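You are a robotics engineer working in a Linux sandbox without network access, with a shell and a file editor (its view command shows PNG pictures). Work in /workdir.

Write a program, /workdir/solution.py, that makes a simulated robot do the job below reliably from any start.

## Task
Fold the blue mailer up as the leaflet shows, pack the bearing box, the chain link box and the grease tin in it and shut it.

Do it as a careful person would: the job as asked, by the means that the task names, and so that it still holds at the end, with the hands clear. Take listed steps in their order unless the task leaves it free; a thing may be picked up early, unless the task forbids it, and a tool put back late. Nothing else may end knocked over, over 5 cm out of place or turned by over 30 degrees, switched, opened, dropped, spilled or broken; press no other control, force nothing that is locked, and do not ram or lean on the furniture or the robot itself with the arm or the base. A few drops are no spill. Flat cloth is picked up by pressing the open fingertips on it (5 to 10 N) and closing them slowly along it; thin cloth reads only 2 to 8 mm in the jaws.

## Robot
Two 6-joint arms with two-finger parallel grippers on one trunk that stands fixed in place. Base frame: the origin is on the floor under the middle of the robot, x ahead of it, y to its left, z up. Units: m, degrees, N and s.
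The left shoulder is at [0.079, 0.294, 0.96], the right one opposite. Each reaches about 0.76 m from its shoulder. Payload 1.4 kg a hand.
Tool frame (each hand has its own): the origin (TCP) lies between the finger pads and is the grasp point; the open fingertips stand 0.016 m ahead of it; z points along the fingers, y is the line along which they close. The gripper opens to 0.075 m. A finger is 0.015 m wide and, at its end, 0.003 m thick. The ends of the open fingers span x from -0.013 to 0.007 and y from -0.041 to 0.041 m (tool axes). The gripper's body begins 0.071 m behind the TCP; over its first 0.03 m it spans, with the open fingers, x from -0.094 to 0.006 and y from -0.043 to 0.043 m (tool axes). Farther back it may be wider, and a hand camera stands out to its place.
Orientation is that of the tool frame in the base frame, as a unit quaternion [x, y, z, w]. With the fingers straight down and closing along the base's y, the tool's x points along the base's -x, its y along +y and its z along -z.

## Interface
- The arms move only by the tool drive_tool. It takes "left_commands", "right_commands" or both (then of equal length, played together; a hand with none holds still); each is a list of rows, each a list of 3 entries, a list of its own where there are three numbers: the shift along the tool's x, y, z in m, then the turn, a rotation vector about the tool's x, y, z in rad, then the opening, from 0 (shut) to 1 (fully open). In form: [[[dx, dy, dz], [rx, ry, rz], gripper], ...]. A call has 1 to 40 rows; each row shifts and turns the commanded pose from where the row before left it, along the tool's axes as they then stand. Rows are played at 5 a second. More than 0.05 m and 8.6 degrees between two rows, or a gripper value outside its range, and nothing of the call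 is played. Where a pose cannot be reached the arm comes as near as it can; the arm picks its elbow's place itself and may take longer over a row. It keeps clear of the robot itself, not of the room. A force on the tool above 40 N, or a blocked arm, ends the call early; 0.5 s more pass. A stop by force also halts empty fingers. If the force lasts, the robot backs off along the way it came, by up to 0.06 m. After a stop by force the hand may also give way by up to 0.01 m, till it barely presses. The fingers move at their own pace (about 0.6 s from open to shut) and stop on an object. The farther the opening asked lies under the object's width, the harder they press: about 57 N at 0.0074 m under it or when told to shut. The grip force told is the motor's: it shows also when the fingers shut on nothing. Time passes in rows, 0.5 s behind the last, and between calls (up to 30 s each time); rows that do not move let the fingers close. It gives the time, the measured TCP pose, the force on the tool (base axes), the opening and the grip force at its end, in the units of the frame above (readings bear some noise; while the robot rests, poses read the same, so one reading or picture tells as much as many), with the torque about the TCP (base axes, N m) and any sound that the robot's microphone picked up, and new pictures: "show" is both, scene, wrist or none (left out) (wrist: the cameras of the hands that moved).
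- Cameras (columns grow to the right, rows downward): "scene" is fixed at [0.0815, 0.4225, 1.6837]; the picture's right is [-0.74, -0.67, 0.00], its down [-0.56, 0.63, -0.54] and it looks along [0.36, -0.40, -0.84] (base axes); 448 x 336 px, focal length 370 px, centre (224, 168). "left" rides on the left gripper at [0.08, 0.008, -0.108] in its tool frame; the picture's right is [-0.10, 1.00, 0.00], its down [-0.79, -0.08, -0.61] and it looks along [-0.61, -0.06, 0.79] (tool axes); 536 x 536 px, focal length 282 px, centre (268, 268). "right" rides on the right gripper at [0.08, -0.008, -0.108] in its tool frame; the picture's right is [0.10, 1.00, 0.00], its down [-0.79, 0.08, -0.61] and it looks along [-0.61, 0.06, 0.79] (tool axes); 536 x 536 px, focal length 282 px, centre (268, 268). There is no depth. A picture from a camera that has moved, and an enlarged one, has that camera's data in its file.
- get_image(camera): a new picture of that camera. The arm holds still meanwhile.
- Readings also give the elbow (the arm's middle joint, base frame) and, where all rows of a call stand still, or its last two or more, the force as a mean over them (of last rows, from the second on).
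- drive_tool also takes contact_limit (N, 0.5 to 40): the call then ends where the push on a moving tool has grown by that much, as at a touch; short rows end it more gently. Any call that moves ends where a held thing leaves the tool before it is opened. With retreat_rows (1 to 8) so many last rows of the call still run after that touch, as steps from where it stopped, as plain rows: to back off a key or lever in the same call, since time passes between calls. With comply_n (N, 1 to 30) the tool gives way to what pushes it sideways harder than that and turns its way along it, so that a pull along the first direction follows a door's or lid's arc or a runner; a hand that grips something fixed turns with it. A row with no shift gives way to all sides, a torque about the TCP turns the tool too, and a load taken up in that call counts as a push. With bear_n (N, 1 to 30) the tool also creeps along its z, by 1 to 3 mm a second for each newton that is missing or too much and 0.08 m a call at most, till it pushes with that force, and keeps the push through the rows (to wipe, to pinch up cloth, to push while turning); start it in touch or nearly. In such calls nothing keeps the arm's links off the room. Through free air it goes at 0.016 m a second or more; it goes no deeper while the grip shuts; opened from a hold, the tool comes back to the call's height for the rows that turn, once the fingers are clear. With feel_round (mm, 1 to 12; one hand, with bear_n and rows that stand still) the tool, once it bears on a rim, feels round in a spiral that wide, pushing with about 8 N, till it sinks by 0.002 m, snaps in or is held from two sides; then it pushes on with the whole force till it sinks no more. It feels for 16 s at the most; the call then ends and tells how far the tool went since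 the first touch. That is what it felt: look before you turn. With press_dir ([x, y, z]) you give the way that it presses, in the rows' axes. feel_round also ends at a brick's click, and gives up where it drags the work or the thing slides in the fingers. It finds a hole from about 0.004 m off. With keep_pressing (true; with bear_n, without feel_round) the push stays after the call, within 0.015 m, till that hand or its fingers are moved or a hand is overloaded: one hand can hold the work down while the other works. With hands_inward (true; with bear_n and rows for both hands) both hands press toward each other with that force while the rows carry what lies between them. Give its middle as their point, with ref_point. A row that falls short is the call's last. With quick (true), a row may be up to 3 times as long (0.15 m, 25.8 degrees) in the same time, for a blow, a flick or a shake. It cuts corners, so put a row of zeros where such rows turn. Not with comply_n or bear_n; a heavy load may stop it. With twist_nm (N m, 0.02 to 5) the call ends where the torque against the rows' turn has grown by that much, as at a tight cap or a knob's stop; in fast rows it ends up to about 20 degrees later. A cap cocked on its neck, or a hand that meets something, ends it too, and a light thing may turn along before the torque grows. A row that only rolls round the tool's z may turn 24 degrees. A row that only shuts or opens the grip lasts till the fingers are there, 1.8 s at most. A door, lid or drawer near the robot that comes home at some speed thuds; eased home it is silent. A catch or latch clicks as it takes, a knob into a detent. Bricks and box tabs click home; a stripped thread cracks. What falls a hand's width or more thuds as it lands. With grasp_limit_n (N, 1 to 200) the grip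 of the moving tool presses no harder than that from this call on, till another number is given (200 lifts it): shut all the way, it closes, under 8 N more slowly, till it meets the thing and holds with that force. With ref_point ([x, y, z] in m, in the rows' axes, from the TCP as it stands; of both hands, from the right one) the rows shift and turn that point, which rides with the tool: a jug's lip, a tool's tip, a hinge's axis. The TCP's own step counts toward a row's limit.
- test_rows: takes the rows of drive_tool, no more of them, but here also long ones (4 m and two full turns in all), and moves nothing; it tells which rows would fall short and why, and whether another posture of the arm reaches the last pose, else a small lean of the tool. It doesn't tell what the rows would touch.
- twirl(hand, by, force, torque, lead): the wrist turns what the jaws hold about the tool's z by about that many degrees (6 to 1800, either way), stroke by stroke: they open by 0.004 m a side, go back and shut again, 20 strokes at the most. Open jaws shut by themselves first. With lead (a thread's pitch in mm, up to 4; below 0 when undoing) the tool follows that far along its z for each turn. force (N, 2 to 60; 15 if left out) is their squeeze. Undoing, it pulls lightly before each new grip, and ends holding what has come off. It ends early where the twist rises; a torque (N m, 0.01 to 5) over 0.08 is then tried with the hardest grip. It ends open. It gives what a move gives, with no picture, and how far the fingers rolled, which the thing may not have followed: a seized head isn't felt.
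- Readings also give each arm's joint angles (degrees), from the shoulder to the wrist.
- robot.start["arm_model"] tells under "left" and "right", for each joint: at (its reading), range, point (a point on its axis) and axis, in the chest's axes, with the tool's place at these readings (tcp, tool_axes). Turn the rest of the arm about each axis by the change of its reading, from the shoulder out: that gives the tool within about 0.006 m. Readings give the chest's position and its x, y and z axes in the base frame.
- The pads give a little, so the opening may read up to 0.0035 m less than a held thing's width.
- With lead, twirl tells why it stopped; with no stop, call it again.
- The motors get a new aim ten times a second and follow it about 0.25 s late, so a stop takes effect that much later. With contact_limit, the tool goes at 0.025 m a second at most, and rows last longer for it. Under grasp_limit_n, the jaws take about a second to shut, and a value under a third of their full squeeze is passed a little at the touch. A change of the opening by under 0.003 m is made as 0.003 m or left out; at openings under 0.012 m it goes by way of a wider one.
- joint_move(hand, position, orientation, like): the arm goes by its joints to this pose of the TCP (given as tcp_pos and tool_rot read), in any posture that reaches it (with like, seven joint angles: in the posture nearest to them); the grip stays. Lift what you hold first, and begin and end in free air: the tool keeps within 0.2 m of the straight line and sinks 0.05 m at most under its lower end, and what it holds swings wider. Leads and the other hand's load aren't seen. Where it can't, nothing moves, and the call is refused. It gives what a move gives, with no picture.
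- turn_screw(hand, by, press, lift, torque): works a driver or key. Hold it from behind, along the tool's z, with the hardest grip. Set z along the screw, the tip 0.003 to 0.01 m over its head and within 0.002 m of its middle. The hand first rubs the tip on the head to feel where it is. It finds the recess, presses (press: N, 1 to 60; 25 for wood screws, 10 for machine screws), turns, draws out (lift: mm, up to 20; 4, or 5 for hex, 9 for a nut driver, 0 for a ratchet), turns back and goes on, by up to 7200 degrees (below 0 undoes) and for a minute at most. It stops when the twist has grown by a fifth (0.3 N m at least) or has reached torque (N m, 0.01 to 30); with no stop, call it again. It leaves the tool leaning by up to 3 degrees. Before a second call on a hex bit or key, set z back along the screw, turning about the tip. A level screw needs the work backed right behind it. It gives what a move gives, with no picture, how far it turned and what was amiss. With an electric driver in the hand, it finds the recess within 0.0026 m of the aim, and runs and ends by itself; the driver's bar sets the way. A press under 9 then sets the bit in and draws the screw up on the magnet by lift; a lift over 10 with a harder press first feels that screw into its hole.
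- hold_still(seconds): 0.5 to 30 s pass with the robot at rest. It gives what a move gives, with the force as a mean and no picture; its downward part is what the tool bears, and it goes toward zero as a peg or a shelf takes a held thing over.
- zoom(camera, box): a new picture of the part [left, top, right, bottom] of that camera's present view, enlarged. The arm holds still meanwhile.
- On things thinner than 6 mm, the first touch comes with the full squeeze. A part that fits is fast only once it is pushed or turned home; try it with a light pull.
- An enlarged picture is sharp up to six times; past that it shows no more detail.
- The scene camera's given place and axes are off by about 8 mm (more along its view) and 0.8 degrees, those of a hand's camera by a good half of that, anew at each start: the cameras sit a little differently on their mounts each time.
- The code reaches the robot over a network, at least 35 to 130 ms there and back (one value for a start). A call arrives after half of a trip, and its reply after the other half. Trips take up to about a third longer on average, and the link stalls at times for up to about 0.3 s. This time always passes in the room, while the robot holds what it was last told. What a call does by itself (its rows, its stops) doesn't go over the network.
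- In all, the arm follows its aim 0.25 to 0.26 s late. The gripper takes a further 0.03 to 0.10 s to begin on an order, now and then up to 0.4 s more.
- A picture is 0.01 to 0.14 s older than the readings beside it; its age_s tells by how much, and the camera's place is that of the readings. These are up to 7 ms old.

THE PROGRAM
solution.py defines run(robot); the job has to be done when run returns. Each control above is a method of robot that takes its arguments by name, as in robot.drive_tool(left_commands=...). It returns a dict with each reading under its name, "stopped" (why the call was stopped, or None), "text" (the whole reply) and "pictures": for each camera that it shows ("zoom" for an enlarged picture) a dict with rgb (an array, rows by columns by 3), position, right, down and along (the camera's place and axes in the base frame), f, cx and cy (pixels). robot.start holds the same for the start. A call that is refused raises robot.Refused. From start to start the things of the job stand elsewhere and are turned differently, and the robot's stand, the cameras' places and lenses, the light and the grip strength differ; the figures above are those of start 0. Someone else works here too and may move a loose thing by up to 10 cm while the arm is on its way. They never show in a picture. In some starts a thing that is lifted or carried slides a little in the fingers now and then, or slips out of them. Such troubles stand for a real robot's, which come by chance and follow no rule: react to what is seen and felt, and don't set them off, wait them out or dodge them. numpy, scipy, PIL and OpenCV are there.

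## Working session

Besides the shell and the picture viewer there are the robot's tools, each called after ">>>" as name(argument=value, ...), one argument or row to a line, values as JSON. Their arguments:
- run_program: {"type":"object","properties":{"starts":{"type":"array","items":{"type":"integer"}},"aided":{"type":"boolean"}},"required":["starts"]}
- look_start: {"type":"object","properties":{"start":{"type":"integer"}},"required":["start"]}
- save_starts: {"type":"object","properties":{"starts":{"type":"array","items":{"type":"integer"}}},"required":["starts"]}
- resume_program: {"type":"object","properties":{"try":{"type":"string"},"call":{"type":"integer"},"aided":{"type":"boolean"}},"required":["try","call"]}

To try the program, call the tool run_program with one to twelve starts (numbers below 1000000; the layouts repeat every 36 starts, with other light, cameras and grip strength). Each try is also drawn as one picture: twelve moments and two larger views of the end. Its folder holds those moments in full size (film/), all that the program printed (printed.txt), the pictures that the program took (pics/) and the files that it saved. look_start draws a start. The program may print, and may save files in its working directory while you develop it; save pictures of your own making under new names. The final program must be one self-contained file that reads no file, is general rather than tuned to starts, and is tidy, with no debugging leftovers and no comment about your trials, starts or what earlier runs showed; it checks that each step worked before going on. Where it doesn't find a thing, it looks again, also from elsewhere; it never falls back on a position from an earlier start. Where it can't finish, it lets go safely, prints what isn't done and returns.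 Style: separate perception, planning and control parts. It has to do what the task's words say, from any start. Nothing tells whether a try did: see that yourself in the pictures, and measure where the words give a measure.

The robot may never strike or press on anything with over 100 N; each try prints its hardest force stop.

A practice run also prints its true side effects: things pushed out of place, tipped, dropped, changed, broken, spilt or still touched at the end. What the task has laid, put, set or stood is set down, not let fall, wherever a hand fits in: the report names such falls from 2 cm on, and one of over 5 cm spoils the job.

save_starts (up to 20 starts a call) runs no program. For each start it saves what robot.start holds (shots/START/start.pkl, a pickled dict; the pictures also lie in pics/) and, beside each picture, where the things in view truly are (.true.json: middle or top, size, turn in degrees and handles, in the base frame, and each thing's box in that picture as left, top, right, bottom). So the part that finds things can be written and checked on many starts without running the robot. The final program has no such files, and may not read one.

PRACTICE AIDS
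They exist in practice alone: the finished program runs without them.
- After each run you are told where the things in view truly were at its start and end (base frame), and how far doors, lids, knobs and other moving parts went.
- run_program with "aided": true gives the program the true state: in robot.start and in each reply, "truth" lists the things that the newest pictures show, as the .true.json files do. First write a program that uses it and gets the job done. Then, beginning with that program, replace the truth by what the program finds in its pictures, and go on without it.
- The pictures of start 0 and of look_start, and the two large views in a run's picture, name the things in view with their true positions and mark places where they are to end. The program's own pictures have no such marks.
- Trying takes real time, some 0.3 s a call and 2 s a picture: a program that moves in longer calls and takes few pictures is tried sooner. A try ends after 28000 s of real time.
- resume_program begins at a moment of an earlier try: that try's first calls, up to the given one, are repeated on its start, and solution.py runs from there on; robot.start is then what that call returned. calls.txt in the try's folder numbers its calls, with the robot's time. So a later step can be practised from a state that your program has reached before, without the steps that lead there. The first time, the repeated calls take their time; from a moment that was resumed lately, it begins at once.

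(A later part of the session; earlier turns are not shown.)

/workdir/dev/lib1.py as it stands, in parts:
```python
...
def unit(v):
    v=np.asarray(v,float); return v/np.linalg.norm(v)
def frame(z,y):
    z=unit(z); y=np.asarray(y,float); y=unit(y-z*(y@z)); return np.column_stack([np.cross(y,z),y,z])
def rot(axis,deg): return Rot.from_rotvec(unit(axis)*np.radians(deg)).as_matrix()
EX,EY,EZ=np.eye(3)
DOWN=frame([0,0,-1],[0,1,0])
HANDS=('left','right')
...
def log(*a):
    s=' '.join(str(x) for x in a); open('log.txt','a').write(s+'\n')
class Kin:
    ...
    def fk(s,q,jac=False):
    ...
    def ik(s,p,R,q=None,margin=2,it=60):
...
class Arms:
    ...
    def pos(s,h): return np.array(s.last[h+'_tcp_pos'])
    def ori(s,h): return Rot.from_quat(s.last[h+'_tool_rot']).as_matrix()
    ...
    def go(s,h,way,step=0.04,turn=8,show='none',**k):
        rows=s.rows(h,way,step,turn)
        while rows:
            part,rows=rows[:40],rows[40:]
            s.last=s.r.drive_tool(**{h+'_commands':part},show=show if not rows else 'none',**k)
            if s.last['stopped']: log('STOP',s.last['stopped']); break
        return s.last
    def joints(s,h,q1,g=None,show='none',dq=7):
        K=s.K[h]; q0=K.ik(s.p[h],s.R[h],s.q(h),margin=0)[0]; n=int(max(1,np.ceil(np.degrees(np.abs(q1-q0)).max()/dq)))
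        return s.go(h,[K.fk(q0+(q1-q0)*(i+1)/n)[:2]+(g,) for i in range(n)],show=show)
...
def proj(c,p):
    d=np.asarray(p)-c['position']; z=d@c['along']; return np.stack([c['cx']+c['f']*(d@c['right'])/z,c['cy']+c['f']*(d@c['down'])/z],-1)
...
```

>>> run_program(
  starts=[22,19],
  aided=true,
)

```text
start 22: the program ran to its end; ended at 149 s after 46 calls; force stops 0; side effects: none; picture: runs/006_start22/film.png
truly, at the start (base frame, m): blue mailer middle [0.364, 0.139, 0.741], turned -87.0 degrees; bearing box middle [0.376, -0.298, 0.752], turned -177.0 degrees; blue mailer inside top [0.368, 0.14, 0.743], turned -87.0 degrees; chain link box middle [0.377, -0.224, 0.752], turned 176.0 degrees; grease tin middle [0.378, -0.152, 0.753], turned 180.0 degrees; blue mailer right front ear middle [0.283, 0.021, 0.741], turned to -0.0 degrees (shut 90.0, open 0.0); blue mailer front wall middle [0.277, 0.135, 0.741], turned to 0.0 degrees (shut 90.0, open 0.0); blue mailer right outer wall middle [0.37, 0.015, 0.741], turned to -0.0 degrees (shut 90.0, open 0.0); blue mailer right wall top middle [0.372, -0.02, 0.741], turned to 0.0 degrees (shut 90.0, open 0.0); blue mailer right back ear middle [0.456, 0.029, 0.741], turned to 0.0 degrees (shut 90.0, open 0.0); blue mailer back wall middle [0.452, 0.143, 0.741], turned to -0.0 degrees (shut 90.0, open 0.0); blue mailer right inner wall middle [0.373, -0.054, 0.741], turned to 0.0 degrees (shut 90.0, open 0.0); blue mailer left front ear middle [0.272, 0.25, 0.741], turned to -0.0 degrees (shut 90.0, open 0.0); blue mailer left outer wall middle [0.358, 0.264, 0.741], turned to -0.0 degrees (shut 90.0, open 0.0); spares tray middle [0.377, -0.224, 0.745], turned 180.0 degrees; blue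 mailer left back ear middle [0.445, 0.258, 0.741], turned to 0.0 degrees (shut 90.0, open 0.0)
truly, at the end (base frame, m): blue mailer middle [0.364, 0.139, 0.741], turned -87.0 degrees; bearing box middle [0.376, -0.298, 0.752], turned -177.0 degrees; blue mailer inside top [0.368, 0.14, 0.743], turned -87.0 degrees; chain link box middle [0.377, -0.224, 0.752], turned 176.0 degrees; grease tin middle [0.378, -0.152, 0.753], turned 180.0 degrees; blue mailer right outer wall middle [0.37, 0.015, 0.741], turned to -0.0 degrees (shut 90.0, open 0.0); blue mailer right back ear middle [0.456, 0.029, 0.741], turned to 0.0 degrees (shut 90.0, open 0.0); blue mailer right wall top middle [0.372, -0.02, 0.741], turned to 0.0 degrees (shut 90.0, open 0.0); blue mailer back wall middle [0.452, 0.143, 0.741], turned to -0.0 degrees (shut 90.0, open 0.0); blue mailer right inner wall middle [0.373, -0.054, 0.741], turned to 0.0 degrees (shut 90.0, open 0.0); blue mailer right front ear middle [0.283, 0.021, 0.741], turned to -0.0 degrees (shut 90.0, open 0.0); blue mailer right lid wing middle [0.544, 0.042, 0.741], turned to 0.0 degrees (shut 90.0, open 0.0); blue mailer front wall middle [0.277, 0.135, 0.741], turned to 0.0 degrees (shut 90.0, open 0.0); blue mailer lid middle [0.538, 0.147, 0.741], turned to -0.0 degrees (shut 90.0, open 0.0); blue mailer left back ear middle [0.445, 0.258, 0.741], turned to 0.0 degrees (shut 90.0, open 0.0); blue mailer left outer wall middle [0.358, 0.264, 0.741], turned to -0.0 degrees (shut 90.0, open 0.0)
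truly, parts that move: blue mailer right front ear turns from 90 (shut) to 0 (open) degrees: -0 at the start, -0 to -0 on the way, -0 at the end; blue mailer front wall turns from 90 (shut) to 0 (open) degrees: 0 at the start, 0 to 0 on the way, 0 at the end; blue mailer right outer wall turns from 90 (shut) to 0 (open) degrees: -0 at the start, -0 to -0 on the way, -0 at the end; blue mailer right wall top turns from 90 (shut) to 0 (open) degrees: 0 at the start, 0 to 0 on the way, 0 at the end; blue mailer right back ear turns from 90 (shut) to 0 (open) degrees: 0 at the start, 0 to 0 on the way, 0 at the end; blue mailer back wall turns from 90 (shut) to 0 (open) degrees: -0 at the start, -0 to -0 on the way, -0 at the end; blue mailer right inner wall turns from 90 (shut) to 0 (open) degrees: 0 at the start, 0 to 0 on the way, 0 at the end; blue mailer left front ear turns from 90 (shut) to 0 (open) degrees: -0 at the start, -0 to -0 on the way, -0 at the end

start 19: the program ran to its end; ended at 153 s after 46 calls; force stops 0; side effects: none; picture: runs/006_start19/film.png
truly, at the start (base frame, m): blue mailer middle [0.333, 0.105, 0.741], turned -104.0 degrees; bearing box middle [0.392, -0.211, 0.752], turned -47.0 degrees; blue mailer inside top [0.337, 0.104, 0.743], turned -104.0 degrees; chain link box middle [0.335, -0.258, 0.752], turned -54.0 degrees; grease tin middle [0.279, -0.304, 0.753], turned -51.0 degrees; blue mailer front wall middle [0.248, 0.127, 0.741], turned to 0.0 degrees (shut 90.0, open 0.0); blue mailer back wall middle [0.419, 0.084, 0.741], turned to -0.0 degrees (shut 90.0, open 0.0); blue mailer right outer wall middle [0.302, -0.016, 0.741], turned to -0.0 degrees (shut 90.0, open 0.0); blue mailer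 right front ear middle [0.221, 0.015, 0.741], turned to -0.0 degrees (shut 90.0, open 0.0); blue mailer right back ear middle [0.389, -0.027, 0.741], turned to 0.0 degrees (shut 90.0, open 0.0); blue mailer left outer wall middle [0.364, 0.227, 0.741], turned to -0.0 degrees (shut 90.0, open 0.0); blue mailer right wall top middle [0.294, -0.049, 0.741], turned to 0.0 degrees (shut 90.0, open 0.0); blue mailer left front ear middle [0.278, 0.238, 0.741], turned to -0.0 degrees (shut 90.0, open 0.0); blue mailer left back ear middle [0.445, 0.195, 0.741], turned to 0.0 degrees (shut 90.0, open 0.0); blue mailer left wall top middle [0.373, 0.26, 0.741], turned to 0.0 degrees (shut 90.0, open 0.0); blue mailer right inner wall middle [0.285, -0.083, 0.741], turned to 0.0 degrees (shut 90.0, open 0.0)
truly, at the end (base frame, m): blue mailer middle [0.333, 0.105, 0.741], turned -104.0 degrees; bearing box middle [0.392, -0.211, 0.752], turned -47.0 degrees; blue mailer inside top [0.337, 0.104, 0.743], turned -104.0 degrees; chain link box middle [0.335, -0.258, 0.752], turned -54.0 degrees; grease tin middle [0.279, -0.304, 0.753], turned -51.0 degrees; blue mailer right front ear middle [0.221, 0.015, 0.741], turned to -0.0 degrees (shut 90.0, open 0.0); blue mailer right outer wall middle [0.302, -0.016, 0.741], turned to -0.0 degrees (shut 90.0, open 0.0); blue mailer right wall top middle [0.294, -0.049, 0.741], turned to 0.0 degrees (shut 90.0, open 0.0); blue mailer front wall middle [0.248, 0.127, 0.741], turned to 0.0 degrees (shut 90.0, open 0.0); blue mailer right inner wall middle [0.285, -0.083, 0.741], turned to 0.0 degrees (shut 90.0, open 0.0); blue mailer right back ear middle [0.389, -0.027, 0.741], turned to 0.0 degrees (shut 90.0, open 0.0); blue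 mailer back wall middle [0.419, 0.084, 0.741], turned to -0.0 degrees (shut 90.0, open 0.0); blue mailer left front ear middle [0.278, 0.238, 0.741], turned to -0.0 degrees (shut 90.0, open 0.0); blue mailer left outer wall middle [0.364, 0.227, 0.741], turned to -0.0 degrees (shut 90.0, open 0.0); blue mailer right lid wing middle [0.476, -0.04, 0.741], turned to 0.0 degrees (shut 90.0, open 0.0); blue mailer lid middle [0.502, 0.062, 0.741], turned to -0.0 degrees (shut 90.0, open 0.0)
truly, parts that move: blue mailer front wall turns from 90 (shut) to 0 (open) degrees: 0 at the start, 0 to 0 on the way, 0 at the end; blue mailer back wall turns from 90 (shut) to 0 (open) degrees: -0 at the start, -0 to -0 on the way, -0 at the end; blue mailer right outer wall turns from 90 (shut) to 0 (open) degrees: -0 at the start, -0 to -0 on the way, -0 at the end; blue mailer right front ear turns from 90 (shut) to 0 (open) degrees: -0 at the start, -0 to -0 on the way, -0 at the end; blue mailer right back ear turns from 90 (shut) to 0 (open) degrees: 0 at the start, 0 to 0 on the way, 0 at the end; blue mailer left outer wall turns from 90 (shut) to 0 (open) degrees: -0 at the start, -0 to -0 on the way, -0 at the end; blue mailer right wall top turns from 90 (shut) to 0 (open) degrees: 0 at the start, 0 to 0 on the way, 0 at the end; blue mailer left front ear turns from 90 (shut) to 0 (open) degrees: -0 at the start, -0 to -0 on the way, -0 at the end
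```

```bash
cd /workdir; ls runs; for d in $(ls -d runs/* | tail -2); do grep -E "STOP|dq" $d/log.txt | head -44 | cut -c1-150 | paste - - ; done
```

```text
003_start4
004_start0
005_start2
006_start19
006_start22
   dq [-0.33  1.17 -0.72  1.16 -0.17 -2.48]	   dq [ 0.36 -1.14  0.87 -0.86  1.66  0.55]
   dq [-0.3   1.25 -0.49  0.37 -0.77  0.7 ]	   dq [0.46 1.43 0.51 1.18 1.18 1.38]
   dq [ 0.42 -1.19  1.23 -0.93 -0.75  2.51]	   dq [-0.36 -1.17  0.98  0.82 -1.26 -1.7 ]
   dq [ 0.49  1.06 -0.49 -0.77  1.7   1.9 ]	   dq [-0.34 -0.96 -0.73  0.86  1.19 -2.44]
   dq [ 0.47  1.28 -1.19  2.99  0.91 -2.63]	   dq [ 0.38 -1.39  1.17 -2.52 -0.92  0.21]
   dq [-0.46 -0.98 -0.72  0.85 -1.32  1.75]	   dq [ 0.51  1.25 -0.77  0.55  1.85 -0.71]
   dq [-0.49 -1.44  1.58 -2.48 -2.65 -2.61]	   dq [ 0.55  1.33 -1.12  1.62  1.29 -1.56]
   dq [ 0.27 -1.66  1.46 -1.05 -0.63  0.9 ]	   dq [ 0.56  1.22 -0.67 -0.48  1.21 -2.58]
   dq [-0.55  1.17 -0.71  1.17 -0.81  1.42]	   dq [-4.91 -4.7   3.92 -3.62 -4.22  9.79]
   dq [ -8.83 -10.86  16.18  -9.32  -4.65   2.24]	   dq [-5.65 -8.66 11.41 -7.35 -2.05 10.15]
   dq [-0.95 -6.49  7.89 -5.42  1.6  14.43]	   dq [ -7.36 -10.93  16.83 -13.05  -4.13   4.48]
   dq [-0.34 -1.15 -0.74  1.48  0.9  -0.86]	   dq [-0.59 -1.32  1.81  0.87 -2.37  0.62]
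   dq [-0.33  1.47 -0.73 -0.1  -0.94  1.89]	   dq [ 0.34 -1.74  1.72 -2.05  1.08 -2.5 ]
   dq [ 0.31 -1.6   1.21  0.79  0.68 -1.3 ]	   dq [ 0.53  1.75 -0.66  0.95 -1.56  1.45]
   dq [-0.31  1.48  1.02 -0.97  0.33  2.87]	   dq [ 0.32 -1.22  0.88 -1.25  0.7  -0.85]
   dq [-0.07  2.09 -1.65  1.79 -0.9  -0.59]	   dq [ 0.31 -0.83 -0.22 -0.18 -1.33 -1.68]
   dq [-0.23  1.66 -0.73  0.18  1.07  2.44]	   dq [-0.3   1.37 -1.31  3.38 -1.29  1.11]
   dq [ 0.42 -1.33  1.21 -2.67  1.35 -0.98]	   dq [ 0.22 -1.41  0.96 -0.37  0.43 -1.66]
   dq [-0.35 -1.44  1.66 -1.   -0.98  2.82]	   dq [ 0.36 -1.87  1.71  0.94  1.29 -2.88]
   dq [ 0.36  1.32 -0.57  0.41 -0.92  2.62]	   dq [-0.38  0.84  2.15 -1.34  0.68 -1.69]
   dq [ 0.54  1.73 -0.74  1.24 -0.45 -1.55]	   dq [-0.32  1.39 -0.77 -1.19 -0.85  1.35]
   dq [ 0.4  -1.35  0.87 -0.5   1.08 -1.63]	   dq [-0.32  1.74 -0.74  1.48 -1.97 -2.7 ]
   dq [ 0.19  1.39 -0.81  1.04  0.63 -2.33]	   dq [ 0.43 -1.34  1.28 -0.95  1.03  0.81]
   dq [-0.38  1.86 -1.72  0.7  -0.97  0.81]	   dq [0.42 1.36 0.79 1.28 1.07 1.54]
   dq [ 0.41 -1.18  1.17 -0.86 -0.94  2.48]	   dq [-0.14 -0.84 -1.12  1.61 -1.25 -2.34]
   dq [ 0.43  1.46 -1.12 -0.83  1.6   1.7 ]	   dq [-0.2  -0.73 -0.78  0.97  0.88 -2.12]
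   dq [ 0.34  1.29 -1.1   2.43  0.76 -2.41]	   dq [ 0.64 -0.84  1.04 -2.78 -0.91  0.67]
   dq [-0.44 -1.39 -0.44  0.94 -1.51  1.47]	   dq [ 0.31  1.05 -0.51  0.62  1.43 -0.96]
   dq [-0.57 -0.73  1.02 -2.14 -2.55 -2.45]	   dq [ 0.81  0.87 -0.76  1.5   1.26 -1.09]
   dq [ 0.48 -1.1   1.04 -1.48 -0.67  2.59]	   dq [ 0.44  1.53 -0.28 -0.16  0.97 -1.48]
   dq [-0.5   1.34 -1.07  1.49 -0.93  1.33]	   dq [-1.65 -1.58  1.05 -1.23 -1.89  3.  ]
   dq [-2.   -1.56  3.48 -2.23 -0.52 -0.87]	   dq [-1.9  -0.93  2.01 -0.98 -1.45  3.39]
   dq [-0.94 -0.73  1.13 -0.3  -0.63  5.23]	   dq [-1.65 -2.84  4.3  -3.19 -0.23 -0.46]
   dq [-0.25 -1.38 -0.03  0.43  1.07 -0.91]	   dq [-0.28 -1.48  1.76 -0.45 -2.26  1.23]
   dq [-0.44  1.71 -0.58  0.41 -0.99  2.68]	   dq [ 0.12 -0.88 -0.06 -0.51  0.56 -1.09]
   dq [ 0.12 -1.08  0.95  0.83  1.06 -2.85]	   dq [ 0.03  1.94 -2.    1.71 -1.38  0.69]
   dq [-0.39  1.02  1.23 -0.74  0.57  2.61]	   dq [-0.38  1.29 -0.41  2.36 -2.6  -2.02]
   dq [ 0.45 -1.67  1.81 -2.95  1.38 -1.11]	   dq [ 0.28 -1.29  1.15 -0.8   0.54 -2.7 ]
   dq [-0.26 -3.34  4.53 -2.89  0.93  0.8 ]	   dq [-0.07  0.74  1.87 -0.53 -1.22  2.69]
   dq [ 0.24  1.69 -0.24  0.89  0.66 -2.84]	   dq [-0.44  1.42 -0.58 -0.93 -0.93  1.4 ]
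   dq [ 0.42 -1.12 -0.8   0.79 -0.68 -2.71]	   dq [ 0.23  1.57 -0.23  1.39  1.45 -1.84]
   dq [-0.43 -1.3   0.82 -0.86 -0.65  2.65]	   dq [-0.58  1.52 -1.07  2.47 -2.21  1.34]
   dq [ 0.21 -1.61  1.83 -1.49  1.73 -0.93]	   dq [-0.35 -1.42  1.   -1.04 -1.39 -1.57]
   dq [-0.36 -1.77  1.77 -1.32 -3.08 -0.86]	   dq [ 0.09 -2.12  0.21  0.79  1.29  2.64]
```

```bash
cd /workdir; cat > dev/model.py <<'E'
def mirror_y(pts): return [(x,-y) for x,y in pts]
def sym(half): return half+mirror_y(half)[::-1]
MM=1e-3
PANELS={}
def _panel(name,parent,point,axis,outline):
    PANELS[name]=dict(parent=parent,point=np.r_[point,0.]*MM,axis=np.r_[axis,0.],poly=np.c_[np.array(outline,float),np.zeros(len(outline))]*MM)
_panel('floor',None,(0,0),(1,0),sym([(-56.4,90.2),(-56.4,93.3),(56.4,93.3),(56.4,90.2)]))
_panel('front','floor',(-56.4,0),(0,1),sym([(-108.6,3),(-111,8.5),(-119,11.4),(-119,90),(-56.4,90)]))
_panel('back','floor',(56.4,0),(0,-1),sym([(56.4,90),(119.3,90)]))
_panel('lid','back',(119.3,0),(0,-1),sym([(119.3,82.3),(228.6,82.3)]))
_panel('tuck','lid',(228.6,0),(0,-1),sym([(228.6,77.3),(265,77.3),(273,75.6),(280,71),(284.4,64),(286,56)]))
for _n,_s in (('L',1),('R',-1)):
    _f=(lambda p:p) if _s>0 else mirror_y
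    _ear=[(59.5,89.9),(59.5,138.3),(64,142.4),(101,142.4),(115.2,117),(117,89.9)]
    _panel('ear_b'+_n,'back',(88,_s*89.9),(_s,0),_f(_ear))
    _panel('ear_f'+_n,'front',(-88,_s*89.9),(_s,0),_f([(-x,y) for x,y in _ear]))
    _panel('outer'+_n,'floor',(0,_s*93.3),(_s,0),_f([(-56.4,93.3),(-57.8,98),(-57.8,156.3),(57.8,156.3),(57.8,98),(56.4,93.3)]))
    _panel('top'+_n,'outer'+_n,(0,_s*156.3),(_s,0),_f([(-53.7,156.3),(-53.7,163),(53.7,163),(53.7,156.3)]))
    _panel('inner'+_n,'top'+_n,(0,_s*163),(_s,0),_f([(-53.7,163),(-50.5,223.8),(50.5,223.8),(53.7,163)]))
    _panel('wing'+_n,'lid',(174,_s*81.6),(_s,0),_f([(122,81.6),(123,89),(127,99.3),(136,112.7),(149.7,124.5),(168.5,135.9),(203.4,135.9),(222,81.6)]))
SLOTS=[np.array([(sx*x,sy*y,0) for x,y in((18,84.6),(41.6,84.6),(41.6,89),(18,89))])*MM for sx in(1,-1) for sy in(1,-1)]
E
cat > dev/fit0.py <<'E'
from scipy.optimize import least_squares
from scipy.ndimage import map_coordinates, gaussian_filter
def inside(poly,p):
    return cv2.pointPolygonTest((poly[:,:2]*1000).astype('f4'),(float(p[0]*1000),float(p[1]*1000)),False)>=0
def flat_edges(step=0.005):
    P=[];N=[]
    for poly,hole in [(p['poly'],0) for p in PANELS.values()]+[(s,1) for s in SLOTS]:
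        for a,b in zip(poly,np.roll(poly,-1,0)):
            L=np.linalg.norm(b-a)
            if L<0.006: continue
            t=(b-a)/L; n=np.array([t[1],-t[0],0])
            if inside(poly,(a+b)/2+n*0.0005)!=bool(hole): n=-n
            for u in np.linspace(0.002,L-0.002,max(2,int(L/step))):
                p=a+t*u
                if not hole and (any(inside(q['poly'],p+n*0.004) for q in PANELS.values()) or (abs(p[1])>0.22 and 0.016<abs(p[0])<0.044)): continue
                P.append(p);N.append(n)
    return np.array(P),np.array(N)
FE=flat_edges()
def camR(c): return Rot.from_matrix(np.column_stack([c['right'],c['down'],c['along']])).as_matrix()
def blue_mask(rgb):
    f=cv2.GaussianBlur(rgb.astype('f4'),(0,0),0.8); r,g,b=f[...,0],f[...,1],f[...,2]
    return ((b-r)>0.3*b+4)&(b>g)&(b>35)
def fit_flat(c,R,t,ranges=(40,25,14,8,4,2.5,2.5)):
    """R,t: mailer->camera"""
    rgb=c['rgb'].astype('f4'); m=blue_mask(c['rgb']).astype('f4'); B=gaussian_filter(rgb[...,2],0.5); RR=gaussian_filter(rgb[...,0],0.7); H,W=B.shape
    P,N=FE
    def pr(R,t,X):
        Y=X@R.T+t; return np.c_[c['cx']+c['f']*Y[:,0]/Y[:,2],c['cy']+c['f']*Y[:,1]/Y[:,2]],Y[:,2]
    smp=lambda I,u:map_coordinates(I,[u[...,1]-.5,u[...,0]-.5],order=1,mode='nearest')
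    for rg in ranges:
        u,z=pr(R,t,P); T=np.cross(N,EZ); tt=pr(R,t,P+T*1e-3)[0]-u; n=np.c_[tt[:,1],-tt[:,0]]; n/=np.linalg.norm(n,axis=1)[:,None]
        n*=np.sign(np.sum(n*(pr(R,t,P+N*1e-3)[0]-u),1))[:,None]
        s=np.arange(-rg,rg+.01,0.25 if rg<5 else 0.5); U=u[:,None]+s[None,:,None]*n[:,None]
        if rg>5: g=smp(m,U-n[:,None]*1.5)-smp(m,U+n[:,None]*1.5); g=g*(smp(RR,U+n[:,None]*5)>smp(B,U+n[:,None]*5)+4)*(1-0.4*np.abs(s)/rg); th=0.5
        else: g=smp(B,U-n[:,None]*.6)-smp(B,U+n[:,None]*.6); th=8
        k=g.argmax(1); i=np.arange(len(k)); ok=(g[i,k]>th)&(z>0.03)&(u[:,0]>4)&(u[:,1]>4)&(u[:,0]<W-4)&(u[:,1]<H-4)&(k>0)&(k<len(s)-1)
        e=U[i,k]
        if rg<=5:
            ok&=(smp(m,e-n*2.5)>0.9)&(smp(RR,e+n*2.5)>smp(B,e+n*2.5)*0.85)
            kk=np.clip(k,1,len(s)-2); a,b,d=g[i,kk-1],g[i,kk],g[i,kk+1]; e=e+n*(0.25*np.clip(0.5*(a-d)/(a-2*b+d-1e-9),-1,1))[:,None]
        if ok.sum()<20: return None
        R0,t0=R,t
        def res(x): return np.sum((pr(R0@Rot.from_rotvec(x[:3]).as_matrix(),t0+x[3:],P[ok])[0]-e[ok])*n[ok],1)
        o=least_squares(res,np.zeros(6),loss='cauchy',f_scale=max(0.4,rg/6),x_scale=[1,1,1,.2,.2,.2],max_nfev=15)
        R=R0@Rot.from_rotvec(o.x[:3]).as_matrix(); t=t0+o.x[3:]
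    return R,t,ok.sum(),np.median(np.abs(o.fun)),e[ok]
E
cat > tmp/cal.py <<'E'
import sys
for f in ['lib1','model','fit0']: exec(open(f'dev/{f}.py').read())
for d in sys.argv[1:]:
    st,c,M,T,data=pickle.load(open(d+'/cal.pkl','rb')); c[2]=0.743; out=[]
    dd=np.array(T['blue mailer left front ear']['pivot'])-T['blue mailer right front ear']['pivot']; M=rot(EZ,np.degrees(np.arctan2(dd[1],dd[0]))-90)
    for h,q,r in data:
        if 'short' in r['text']: print(r['text'].split('\n')[-1][:300])
        cam=r['pictures'][h]; C=camR(cam)
        f=fit_flat(cam,C.T@M,C.T@(c-cam['position']))
        if f is None: print('fail'); continue
        Ct=M@f[0].T; pt=c-Ct@f[1]
        tcp=np.array(r[h+'_tcp_pos']); tt=pt+Ct@C.T@(tcp-cam['position'])
        print(h[0],f[2],'%.2f'%f[3],'drot',np.round(np.degrees(Rot.from_matrix(Ct@C.T).as_rotvec()),1),'dtcp',np.round((tt-tcp)*1e3,1),'q',np.round(np.array(r[h+'_joint angles'])[[0,1,3,4,5,6]]))
        out.append((h,q,{k:v for k,v in r.items() if k!='pictures'},cam['position'],C,pt,Ct,f[2],f[3]))
    pickle.dump((st,out),open(d+'/cal2.pkl','wb'))
E
time python3 tmp/cal.py runs/006_start22; python3 tmp/cal.py runs/006_start19 > /dev/null
```

```text
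l 257 0.16 drot [-1.7  0.4 -2.6] dtcp [ 6.3 -1.5 -2.6] q [ 32.  16. 103.  64.  90.  76.]
l 193 0.20 drot [-2.  -2.3 -1.9] dtcp [ 5.8  4.4 -2.6] q [ 2. 40. 78. 68. 72. 71.]
l 211 0.18 drot [-2.7  0.8 -1.1] dtcp [ 8.2 -3.2 -4.9] q [ 31.  22. 106.  69.  98.  62.]
l 211 0.19 drot [-0.9  0.3 -2.4] dtcp [ 5.7 -4.4 -1.4] q [28. 21. 95. 54. 91. 43.]
l 230 0.17 drot [-1.7 -0.1 -1.6] dtcp [ -3.6 -12.7  -3.9] q [ 24.  32.  77.  68.  92. -46.]
l 142 0.16 drot [-0.8  1.  -2.5] dtcp [ 1.8 -7.7 -4.2] q [38. 38. 78. 58. 99. -6.]
l 221 0.18 drot [-1.4 -0.2 -2. ] dtcp [  3.6 -10.1  -3.4] q [ 15.  21.  96.  58.  89. -21.]
l 117 0.14 drot [-1.5 -0.2 -2.4] dtcp [ 5.9 -8.3 -1.2] q [ 37.  24. 104.  52.  80.   5.]
l 192 0.15 drot [ 0.  -1.2 -3.4] dtcp [ 5.2 -0.1  2.4] q [ 20.  -3. 152.   2.  75.  69.]
l 211 0.17 drot [-2.1 -1.4 -2.4] dtcp [ 6.8  1.5 -1.1] q [  9.  22. 101.  55.  83.  70.]
l 201 0.19 drot [-0.7  1.8 -1.3] dtcp [-0.5 -8.  -7.9] q [ 45.  26. 115.  36. 119. -17.]
l 168 0.16 drot [-1.2 -0.6 -2.7] dtcp [ 4.6 -9.3 -0.4] q [ 16.  17. 122.  33.  83.  -9.]
l 234 0.16 drot [-1.   1.8 -2.6] dtcp [ 4.1 -9.7 -3.9] q [ 48.  17. 107.  52. 105.  23.]
l 150 0.15 drot [-0.9 -0.2 -3. ] dtcp [ 6.4 -1.7 -0.1] q [ 36.   8. 131.  28.  86.  71.]
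l 130 0.16 drot [-2.3 -0.5 -1.2] dtcp [ -4.5 -11.3  -3.8] q [ 23.  51.  65.  75.  86. -66.]
l 135 0.27 drot [-3.1 -2.2 -1.2] dtcp [ 6.5  2.9 -6.3] q [ 3. 50. 80. 76. 71. 66.]
l 232 0.19 drot [-1.4 -0.2 -2.1] dtcp [ 5.5 -7.4  0.3] q [ 23.   8. 117.  44.  84.  11.]
chest axes: [[1.0, 0.0, 0.0], [0.0, 1.0, 0.0], [0.0, 0.0, 1.0]]
l 122 0.16 drot [-0.5  1.8 -0.7] dtcp [ -9.7  -1.9 -11.4] q [ 66.  37.  98.  64. 112. -66.]
l 274 0.20 drot [-2.1 -1.1 -2.4] dtcp [ 8.5 -3.3 -2.8] q [ 12.  15. 107.  64.  77.  44.]
l 167 0.12 drot [-0.7  0.4 -2.2] dtcp [ 3.9 -9.6  0.5] q [ 37.  10. 117.  39.  87.   9.]
l 152 0.18 drot [-0.4  0.4 -1.9] dtcp [-7.4 -9.3 -3.2] q [ 43.  -7. 142.  25.  93. -68.]
l 165 0.15 drot [-2.  -1.6 -2.5] dtcp [ 8.3 -1.  -1.2] q [ 16.  12. 121.  46.  66.  62.]
r 249 0.16 drot [-5.  -0.7  1.1] dtcp [  5.5  -9.2 -15.2] q [45. 24. 94. 41. 63. 65.]
r 196 0.18 drot [-4.8 -0.6  1.3] dtcp [  7.1 -13.6 -11.9] q [55. 41. 82. 41. 82. 61.]
r 130 0.14 drot [-5.5 -1.1  1.5] dtcp [ 13.1 -20.8  -9.3] q [ 70.  34.  94.  41.  99. -57.]
r 161 0.20 drot [-5.  -1.1  2.3] dtcp [  5.4 -17.2 -10.4] q [60. 60. 34. 77. 84. -3.]
r 179 0.19 drot [-5.6 -0.8  2.4] dtcp [ -0.7 -15.  -16.4] q [51. 68. 30. 66. 75. 55.]
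r 222 0.20 drot [-3.6 -1.1  1.9] dtcp [ 7.2 -3.2 -2.6] q [46. 43. 69. 54. 88. 49.]
r 182 0.18 drot [-5.2 -0.2  1.6] dtcp [  9.6 -18.3  -7. ] q [ 56.  42.  67.  68.  87. -66.]
r 244 0.16 drot [-6.1 -0.9  2. ] dtcp [ 11.8 -18.8  -9.7] q [ 72.  26.  97.  39. 112. -48.]
r 194 0.20 drot [-4.7 -1.2  2.7] dtcp [ 11.7 -14.2  -2.7] q [ 68.  48.  60.  74. 104. -36.]
r 137 0.14 drot [-4.8 -0.1  3.5] dtcp [ 5.  -9.9 -5.4] q [ 49.  57.  48.  80. 101.  64.]
r 168 0.16 drot [-6.1  0.1  1.4] dtcp [ -0.3 -22.6 -21.1] q [52. 70. 26. 69. 73. 31.]
r 142 0.19 drot [-5.4  0.5  1.5] dtcp [  5.  -18.7  -9.6] q [ 52.  67.  36.  67.  91. -76.]
r 193 0.21 drot [-5.1  0.6  2.5] dtcp [  0.8 -14.1  -8.1] q [ 44.  56.  58.  54.  86. -22.]
r 197 0.19 drot [-4.8 -0.3  1.9] dtcp [ 10.  -17.   -7.3] q [ 59.  41.  63.  74.  88. -46.]
r 200 0.13 drot [-4.9 -0.6  3.1] dtcp [  6.1 -15.2  -6.5] q [59. 43. 70. 64. 93. 32.]
r 167 0.19 drot [-5.5 -0.6  1.5] dtcp [  3.8  -9.5 -17.4] q [48. 43. 86. 29. 69. 74.]
r 150 0.17 drot [-4.7 -0.4  1.6] dtcp [  8.7 -18.1  -7.8] q [ 54.  43.  70.  63.  74. -41.]
r 252 0.16 drot [-5.8  0.1  1.2] dtcp [  8.1 -19.1 -14. ] q [ 61.  19. 100.  37. 100. -58.]
r 256 0.18 drot [-5.4 -0.1  1.8] dtcp [  4.9 -15.2  -7.8] q [ 47.  40.  81.  39.  88. -56.]
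r 164 0.16 drot [-5.4 -1.   2. ] dtcp [ 11.8 -19.   -8.8] q [ 69.  44.  69.  54.  99. -37.]
r 202 0.18 drot [-5.7 -1.2  1.9] dtcp [ 11.9 -16.3  -7.1] q [ 76.  51.  58.  60. 118. -36.]
r 201 0.16 drot [-5.7 -0.5  1.3] dtcp [  6.8 -14.9  -3. ] q [ 60.  52.  63.  56. 113. -60.]
real	0m2.710s
user	0m2.670s
sys	0m0.166s
```

```bash
cd /workdir; cat > tmp/cal2.py <<'E'
import sys
for f in ['lib1','model','fit0']: exec(open(f'dev/{f}.py').read())
def grav(K,q):
    p,R,P=K.fk(q); J=K.fk(q,True)[2]; A=J[3:].T
    ms=[(1,(P[1]+P[2])/2,1.2),(2,(P[2]+P[3])/2,1.0),(3,(P[3]+P[4])/2,.45),(4,P[5],.4),(5,p+R@[-0.04,0,-0.1],.6)]
    return np.array([sum(m*np.cross(c-P[j],[0,0,-9.81])@A[j] for k,c,m in ms if k>=j) for j in range(6)])
for d in sys.argv[1:]:
  st,out=pickle.load(open(d+'/cal2.pkl','rb'))
  for h in HANDS:
    K=Kin(st,h); D=[o for o in out if o[0]==h]; pre=[]
    for _,qc,r,cp,C,pt,Ct,n,e in D:
        p=np.array(r[h+'_tcp_pos']); R=Rot.from_quat(r[h+'_tool_rot']).as_matrix(); q=np.radians(np.array(r[h+'_joint angles'])[[0,1,3,4,5,6]])
        pre.append((q,R.T@(cp-p),R.T@C,grav(K,q),np.sign(q-qc),pt,Ct,p-K.fk(q)[0]))
    print(d,h,'fk err',np.abs([p[-1] for p in pre]).max()*1e3,'mount',pre[0][1],np.std([p[1] for p in pre],0))
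    for name,use in [('off',[0,1]),('off+base',[0,1,2]),('off+comp',[0,1,3]),('off+base+comp',[0,1,2,3]),('all',[0,1,2,3,4]),('off+comp+gain',[0,1,3,5]),('off+comp+back',[0,1,3,4])]:
        def res(x,pr=True):
            X=np.zeros((6,6)); X[use]=x.reshape(-1,6); o=[]
            for q,mp,mR,g,sg,pt,Ct,_ in pre:
                p,R,_=K.fk(q+X[0]+X[3]*g*np.array([1,.1,.2,1,1,1])+X[4]*sg+X[5]*(q-K.at))
                B=Rot.from_rotvec(X[2,:3]).as_matrix(); b=K.pt[0]; p=B@(p-b)+b+X[2,3:]; R=B@R
                cp=p+R@(mp+X[1,3:]); C=R@Rot.from_rotvec(X[1,:3]).as_matrix()@mR
                o.append(np.r_[(cp+C@[0,0,.14]-pt-Ct@[0,0,.14])*1e3,Rot.from_matrix(C@Ct.T).as_rotvec()*200])
            o=np.array(o)
            return np.r_[o.ravel(),x*10] if pr else o
        o=least_squares(res,np.zeros(6*len(use)),loss='soft_l1'); e=res(o.x,False)
        print('  ',name,'rms mm',np.round(e[:,:3].std(0),2),'deg',np.round(np.degrees(e[:,3:].std(0)/200),2))
        if name in('off+comp','all'):
            for u,x in zip(use,o.x.reshape(-1,6)): print('        ',['off','mount','base','comp','back','gain'][u],np.round(np.r_[np.degrees(x[:3]),x[3:]*1e3] if u in(1,2) else np.degrees(x),2))
E
time python3 tmp/cal2.py runs/006_start22 runs/006_start19
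```

```text
runs/006_start22 left fk err 0.8447568568393793 mount [ 0.08    0.0073 -0.1074] [0.0003 0.0003 0.0002]
   off rms mm [1.15 0.94 0.77] deg [0.33 0.38 0.44]
   off+base rms mm [1.02 0.88 0.63] deg [0.31 0.33 0.44]
   off+comp rms mm [0.93 0.91 0.65] deg [0.32 0.29 0.42]
         off [-0.35 -1.27  0.57 -0.91 -1.71 -1.29]
         mount [-0.07  0.36  1.31 -8.29 -2.62  3.56]
         comp [-0.    0.75  0.09  1.01  1.85  3.45]
   off+base+comp rms mm [0.84 0.78 0.47] deg [0.21 0.24 0.42]
   all rms mm [0.55 0.56 0.41] deg [0.14 0.23 0.22]
         off [-0.41  0.97 -0.58 -1.   -1.95 -1.17]
         mount [ 0.    0.27  1.84 -8.14 -1.44  3.55]
         base [ 0.03 -0.81  0.41 -3.6  -1.01  2.1 ]
         comp [ 0.   -0.02  0.56  0.8   1.82  2.18]
         back [0.16 0.04 0.05 0.09 0.18 0.37]
   off+comp+gain rms mm [0.82 0.82 0.61] deg [0.29 0.26 0.3 ]
   off+comp+back rms mm [0.75 0.81 0.64] deg [0.27 0.28 0.22]
runs/006_start22 right fk err 0.8021815296933577 mount [ 0.0805 -0.0078 -0.1083] [0.0006 0.0003 0.0003]
   off rms mm [1.99 4.21 3.7 ] deg [0.63 0.61 0.5 ]
   off+base rms mm [1.86 2.85 2.83] deg [0.53 0.4  0.48]
   off+comp rms mm [1.65 3.99 3.42] deg [0.62 0.56 0.51]
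         off [-0.84  3.31 -3.89  3.68  2.81 -1.73]
         mount [-0.09 -0.15 -1.56  3.7  -0.08  2.56]
         comp [ 0.   -0.74  0.99  2.09  1.48  1.77]
   off+base+comp rms mm [1.66 2.67 2.75] deg [0.43 0.41 0.48]
   all rms mm [1.86 2.35 2.63] deg [0.39 0.4  0.23]
         off [ 0.65 -0.31 -1.83  4.49  1.97 -0.89]
         mount [-0.36 -0.2  -0.11  2.9   1.8   0.39]
         base [ -0.6   -1.24   0.65  19.94  -3.75 -11.25]
         comp [0.   0.74 0.79 1.38 1.2  2.48]
         back [0.18 0.14 0.08 0.16 0.22 0.36]
   off+comp+gain rms mm [1.67 3.11 2.82] deg [0.52 0.54 0.47]
   off+comp+back rms mm [2.08 3.47 3.3 ] deg [0.58 0.52 0.26]
runs/006_start19 left fk err 0.5552958012313702 mount [ 0.0796  0.0081 -0.1076] [0.0002 0.0003 0.0002]
   off rms mm [2.63 4.4  2.4 ] deg [0.38 0.42 0.36]
   off+base rms mm [1.24 0.86 0.63] deg [0.34 0.32 0.38]
   off+comp rms mm [1.54 4.33 1.2 ] deg [0.55 0.28 0.39]
         off [-1.67  3.8  -4.12  4.6   0.11 -0.41]
         mount [-0.4  -0.24 -0.91  1.21 -2.65  2.63]
         comp [-0.   -2.08  0.81  0.8  -0.96  5.95]
   off+base+comp rms mm [1.01 0.7  0.53] deg [0.28 0.2  0.34]
   all rms mm [0.66 0.56 0.41] deg [0.22 0.18 0.24]
         off [-0.19  0.36 -0.08  3.46 -0.37  0.93]
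         mount [-0.5  -0.15 -0.8   0.66 -2.61  0.46]
         base [-0.23 -0.96  0.19 16.23 -1.07 -1.68]
         comp [-0.    0.18  0.54  0.79  2.3   0.5 ]
         back [0.15 0.1  0.11 0.19 0.1  0.26]
   off+comp+gain rms mm [1.81 2.26 0.96] deg [0.51 0.31 0.5 ]
   off+comp+back rms mm [1.1  3.21 1.09] deg [0.53 0.35 0.39]
runs/006_start19 right fk err 0.5943130252880624 mount [ 0.0794 -0.0073 -0.1079] [0.0002 0.0005 0.0002]
   off rms mm [1.36 2.18 1.79] deg [0.39 0.36 0.46]
   off+base rms mm [1.32 0.82 0.78] deg [0.31 0.3  0.45]
   off+comp rms mm [1.3  2.05 1.69] deg [0.31 0.26 0.46]
         off [ 0.03  1.04  0.48  0.77  2.59 -2.11]
         mount [ 0.27  0.09 -1.45 -5.88 -2.34  0.13]
         comp [-0.   -0.15 -1.01  2.05  0.5   2.61]
   off+base+comp rms mm [1.21 0.83 0.83] deg [0.18 0.25 0.45]
   all rms mm [0.56 0.51 0.43] deg [0.14 0.14 0.17]
         off [ 0.45  0.    1.02  1.18  1.44 -1.81]
         mount [ 0.32 -0.08 -0.66 -6.31 -1.91  0.31]
         base [ 0.23 -1.66  0.45  9.99 -0.1  -3.33]
         comp [ 0.    0.87 -0.36  1.07  1.34 -0.64]
         back [0.19 0.12 0.02 0.11 0.15 0.31]
   off+comp+gain rms mm [1.03 1.45 1.58] deg [0.29 0.27 0.46]
   off+comp+back rms mm [0.72 1.43 1.39] deg [0.25 0.19 0.26]
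real	0m29.534s
user	0m29.617s
sys	0m0.052s
```

```bash
cd /workdir; cat > dev/e4.py <<'E'
def run(robot):
    A=Arms(robot); cam=robot.start['pictures']['scene']; out=[]
    A.go('left',[([0.25,0.4,0.95],DOWN)])
    p=np.array([0.36,-0.25,0.93]); v=unit(p+[0,0,.03]-cam['position'])
    for ang,g in[(0,1),(0,0),(90,0),(90,1),(45,0.3),(-45,0.3),(-90,0.3)]:
        z=unit(-EZ-v*(v@-EZ)); R=frame(z,v)@rot(EZ,ang)
        q,e=A.K['right'].ik(p,R,A.q('right'))
        log(ang,e,np.degrees(q))
        if e>1e-3: continue
        A.joints('right',q,g); A.go('right',[(None,None)]*3)
        u=proj(cam,p+[0,0,0.05])
        z=robot.zoom(camera='scene',box=[int(u[0]-80),int(u[1]-60),int(u[0]+80),int(u[1]+60)])
        out.append((ang,g,A.pos('right'),A.ori('right'),z['pictures']['zoom']))
    pickle.dump(out,open('z.pkl','wb'))
E
cat dev/lib1.py dev/e4.py > solution.py
```

```text
(no output)
```

>>> run_program(
  starts=[14],
)

```text
start 14: the program ran to its end; ended at 18 s after 16 calls; force stops 0; side effects: none; picture: runs/007_start14/film.png
truly, at the start (base frame, m): blue mailer middle [0.395, 0.088, 0.741], turned -96.0 degrees; bearing box middle [0.472, -0.389, 0.752], turned -177.0 degrees; blue mailer inside top [0.399, 0.088, 0.743], turned -96.0 degrees; chain link box middle [0.474, -0.315, 0.752], turned 176.0 degrees; grease tin middle [0.476, -0.243, 0.753], turned 179.0 degrees; blue mailer front wall middle [0.307, 0.097, 0.741], turned to 0.0 degrees (shut 90.0, open 0.0); blue mailer right front ear middle [0.296, -0.017, 0.741], turned to -0.0 degrees (shut 90.0, open 0.0); blue mailer right outer wall middle [0.381, -0.036, 0.741], turned to -0.0 degrees (shut 90.0, open 0.0); blue mailer left front ear middle [0.321,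 0.212, 0.741], turned to -0.0 degrees (shut 90.0, open 0.0); blue mailer right wall top middle [0.378, -0.071, 0.741], turned to 0.0 degrees (shut 90.0, open 0.0); blue mailer right inner wall middle [0.374, -0.105, 0.741], turned to 0.0 degrees (shut 90.0, open 0.0); blue mailer left outer wall middle [0.408, 0.212, 0.741], turned to -0.0 degrees (shut 90.0, open 0.0); blue mailer back wall middle [0.482, 0.079, 0.741], turned to -0.0 degrees (shut 90.0, open 0.0); blue mailer right back ear middle [0.469, -0.035, 0.741], turned to 0.0 degrees (shut 90.0, open 0.0); blue mailer left wall top middle [0.411, 0.247, 0.741], turned to 0.0 degrees (shut 90.0, open 0.0); spares tray middle [0.474, -0.315, 0.745], turned 179.0 degrees
truly, at the end (base frame, m): blue mailer middle [0.395, 0.088, 0.741], turned -96.0 degrees; bearing box middle [0.472, -0.389, 0.752], turned -177.0 degrees; blue mailer inside top [0.399, 0.088, 0.743], turned -96.0 degrees; chain link box middle [0.474, -0.315, 0.752], turned 176.0 degrees; grease tin middle [0.476, -0.243, 0.753], turned 179.0 degrees; spares tray middle [0.474, -0.315, 0.745], turned 179.0 degrees; blue mailer right inner wall middle [0.374, -0.105, 0.741], turned to 0.0 degrees (shut 90.0, open 0.0); blue mailer right wall top middle [0.378, -0.071, 0.741], turned to 0.0 degrees (shut 90.0, open 0.0); blue mailer right outer wall middle [0.381, -0.036, 0.741], turned to -0.0 degrees (shut 90.0, open 0.0); blue mailer left front ear middle [0.321, 0.212, 0.741], turned to -0.0 degrees (shut 90.0, open 0.0); blue mailer left inner wall middle [0.415, 0.281, 0.741], turned to 0.0 degrees (shut 90.0, open 0.0); blue mailer right back ear middle [0.469, -0.035, 0.741], turned to 0.0 degrees (shut 90.0, open 0.0); blue mailer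 right front ear middle [0.296, -0.017, 0.741], turned to -0.0 degrees (shut 90.0, open 0.0); blue mailer left wall top middle [0.411, 0.247, 0.741], turned to 0.0 degrees (shut 90.0, open 0.0); blue mailer left outer wall middle [0.408, 0.212, 0.741], turned to -0.0 degrees (shut 90.0, open 0.0); mailer leaflet middle [0.668, -0.319, 0.873], turned -92.0 degrees
truly, parts that move: blue mailer front wall turns from 90 (shut) to 0 (open) degrees: 0 at the start, 0 to 0 on the way, 0 at the end; blue mailer right front ear turns from 90 (shut) to 0 (open) degrees: -0 at the start, -0 to -0 on the way, -0 at the end; blue mailer right outer wall turns from 90 (shut) to 0 (open) degrees: -0 at the start, -0 to -0 on the way, -0 at the end; blue mailer left front ear turns from 90 (shut) to 0 (open) degrees: -0 at the start, -0 to -0 on the way, -0 at the end; blue mailer right wall top turns from 90 (shut) to 0 (open) degrees: 0 at the start, 0 to 0 on the way, 0 at the end; blue mailer right inner wall turns from 90 (shut) to 0 (open) degrees: 0 at the start, 0 to 0 on the way, 0 at the end; blue mailer left outer wall turns from 90 (shut) to 0 (open) degrees: -0 at the start, -0 to -0 on the way, -0 at the end; blue mailer back wall turns from 90 (shut) to 0 (open) degrees: -0 at the start, -0 to -0 on the way, -0 at the end
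```

```bash
cd /workdir; d=$(ls -d runs/* | tail -1); cat $d/log.txt; cat > tmp/fing.py <<'E'
import sys
exec(open('dev/lib1.py').read())
out=pickle.load(open(sys.argv[1]+'/z.pkl','rb')); ims=[]
for ang,g,p,R,c in out[:6]:
    S=3000; a=R@rot(EZ,-ang)@EX; 
    U,V=np.meshgrid(np.arange(-.09,.09,1/S),np.arange(-.14,.03,1/S)); P=p+U[...,None]*a+V[...,None]*R[:,2]
    u=proj(c,P).astype('f4')-.5; im=cv2.remap(c['rgb'],u[...,0],u[...,1],cv2.INTER_CUBIC); im=(255*(im/255.)**0.55).astype('u1')
    for k in range(0,540,30): im[::6,k]=(255,0,0) if k==270 else (0,255,0)
    for k in range(0,510,30): im[k,::6]=(255,0,0) if k==420 else (0,255,0)
    ims.append(im[:510,:540])
while len(ims)<6: ims.append(ims[0]*0)
cv2.imwrite('tmp/a.png',np.vstack([np.hstack(ims[:3]),np.hstack(ims[3:6])])[...,::-1])
E
python3 tmp/fing.py $d
```

```text
0 6.9918094304078585e-06 [ 8.6433 19.6265 93.2518 70.9693 96.348  31.3654]
0 2.9556472586037564e-07 [ 8.6433 19.6286 93.2487 70.9717 96.3481 31.3654]
90 0.008908084662704867 [  5.7831   6.4821 108.2278  68.8173  96.5284 116.    ]
90 0.008908084662704867 [  5.7831   6.4821 108.2278  68.8173  96.5284 116.    ]
45 5.291810329270247e-08 [  5.1786  13.6785 100.0754  69.7045  96.5693  72.8858]
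-45 5.9851162177350505e-06 [13.9246 21.3473 91.8293 71.2418 95.9663 -8.3363]
-90 9.52638399859902e-08 [ 18.7351  18.034   96.7254  70.142   95.5742 -48.5176]
```

View /workdir/tmp/a.png

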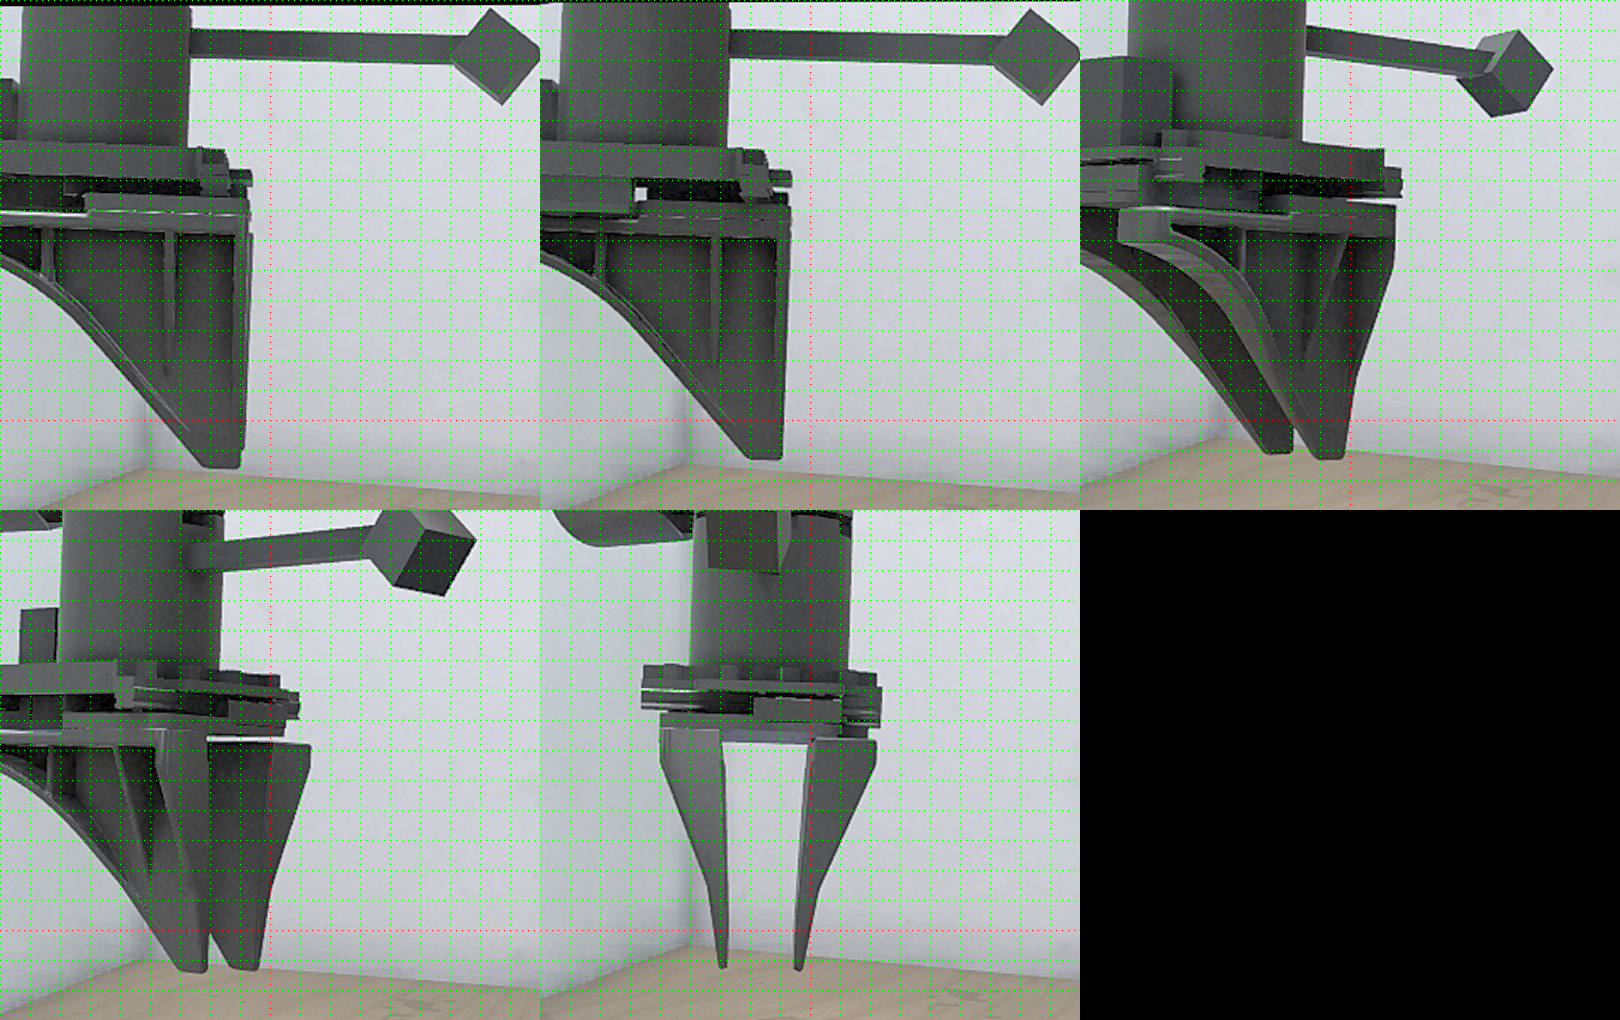

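```bash
cd /workdir; cat > dev/e5.py <<'E'
def run(robot):
    A=Arms(robot); h='left'; K=A.K[h]; out=[]
    for p,R in [([0.4,0.2,0.82],DOWN),([0.6,0.2,0.82],rot(EY,-50)@rot(EZ,60)@DOWN)]:
        q0,e=K.ik(np.array(p),R,A.q(h)); A.joints(h,q0); A.go(h,[(None,None)]*5)
        w=np.radians([0.25,0.5,0.5,0.5,0.5,1])
        for k in [0,1,2,3,4,5,6,6,6,5,4,3,2,1,0,-1,-2,-3,-3,0,1,2,3,4,0,-1]:
            q=q0+k*w*[1,-1,1,1,1,1]; A.go(h,[K.fk(q)[:2]])
            log(k,np.round(np.degrees(A.q(h)-q0),1),np.round(np.degrees(A.q(h)-q),2),A.last[h+'_force'])
E
cat dev/lib1.py dev/e5.py > solution.py
```

```text
(no output)
```

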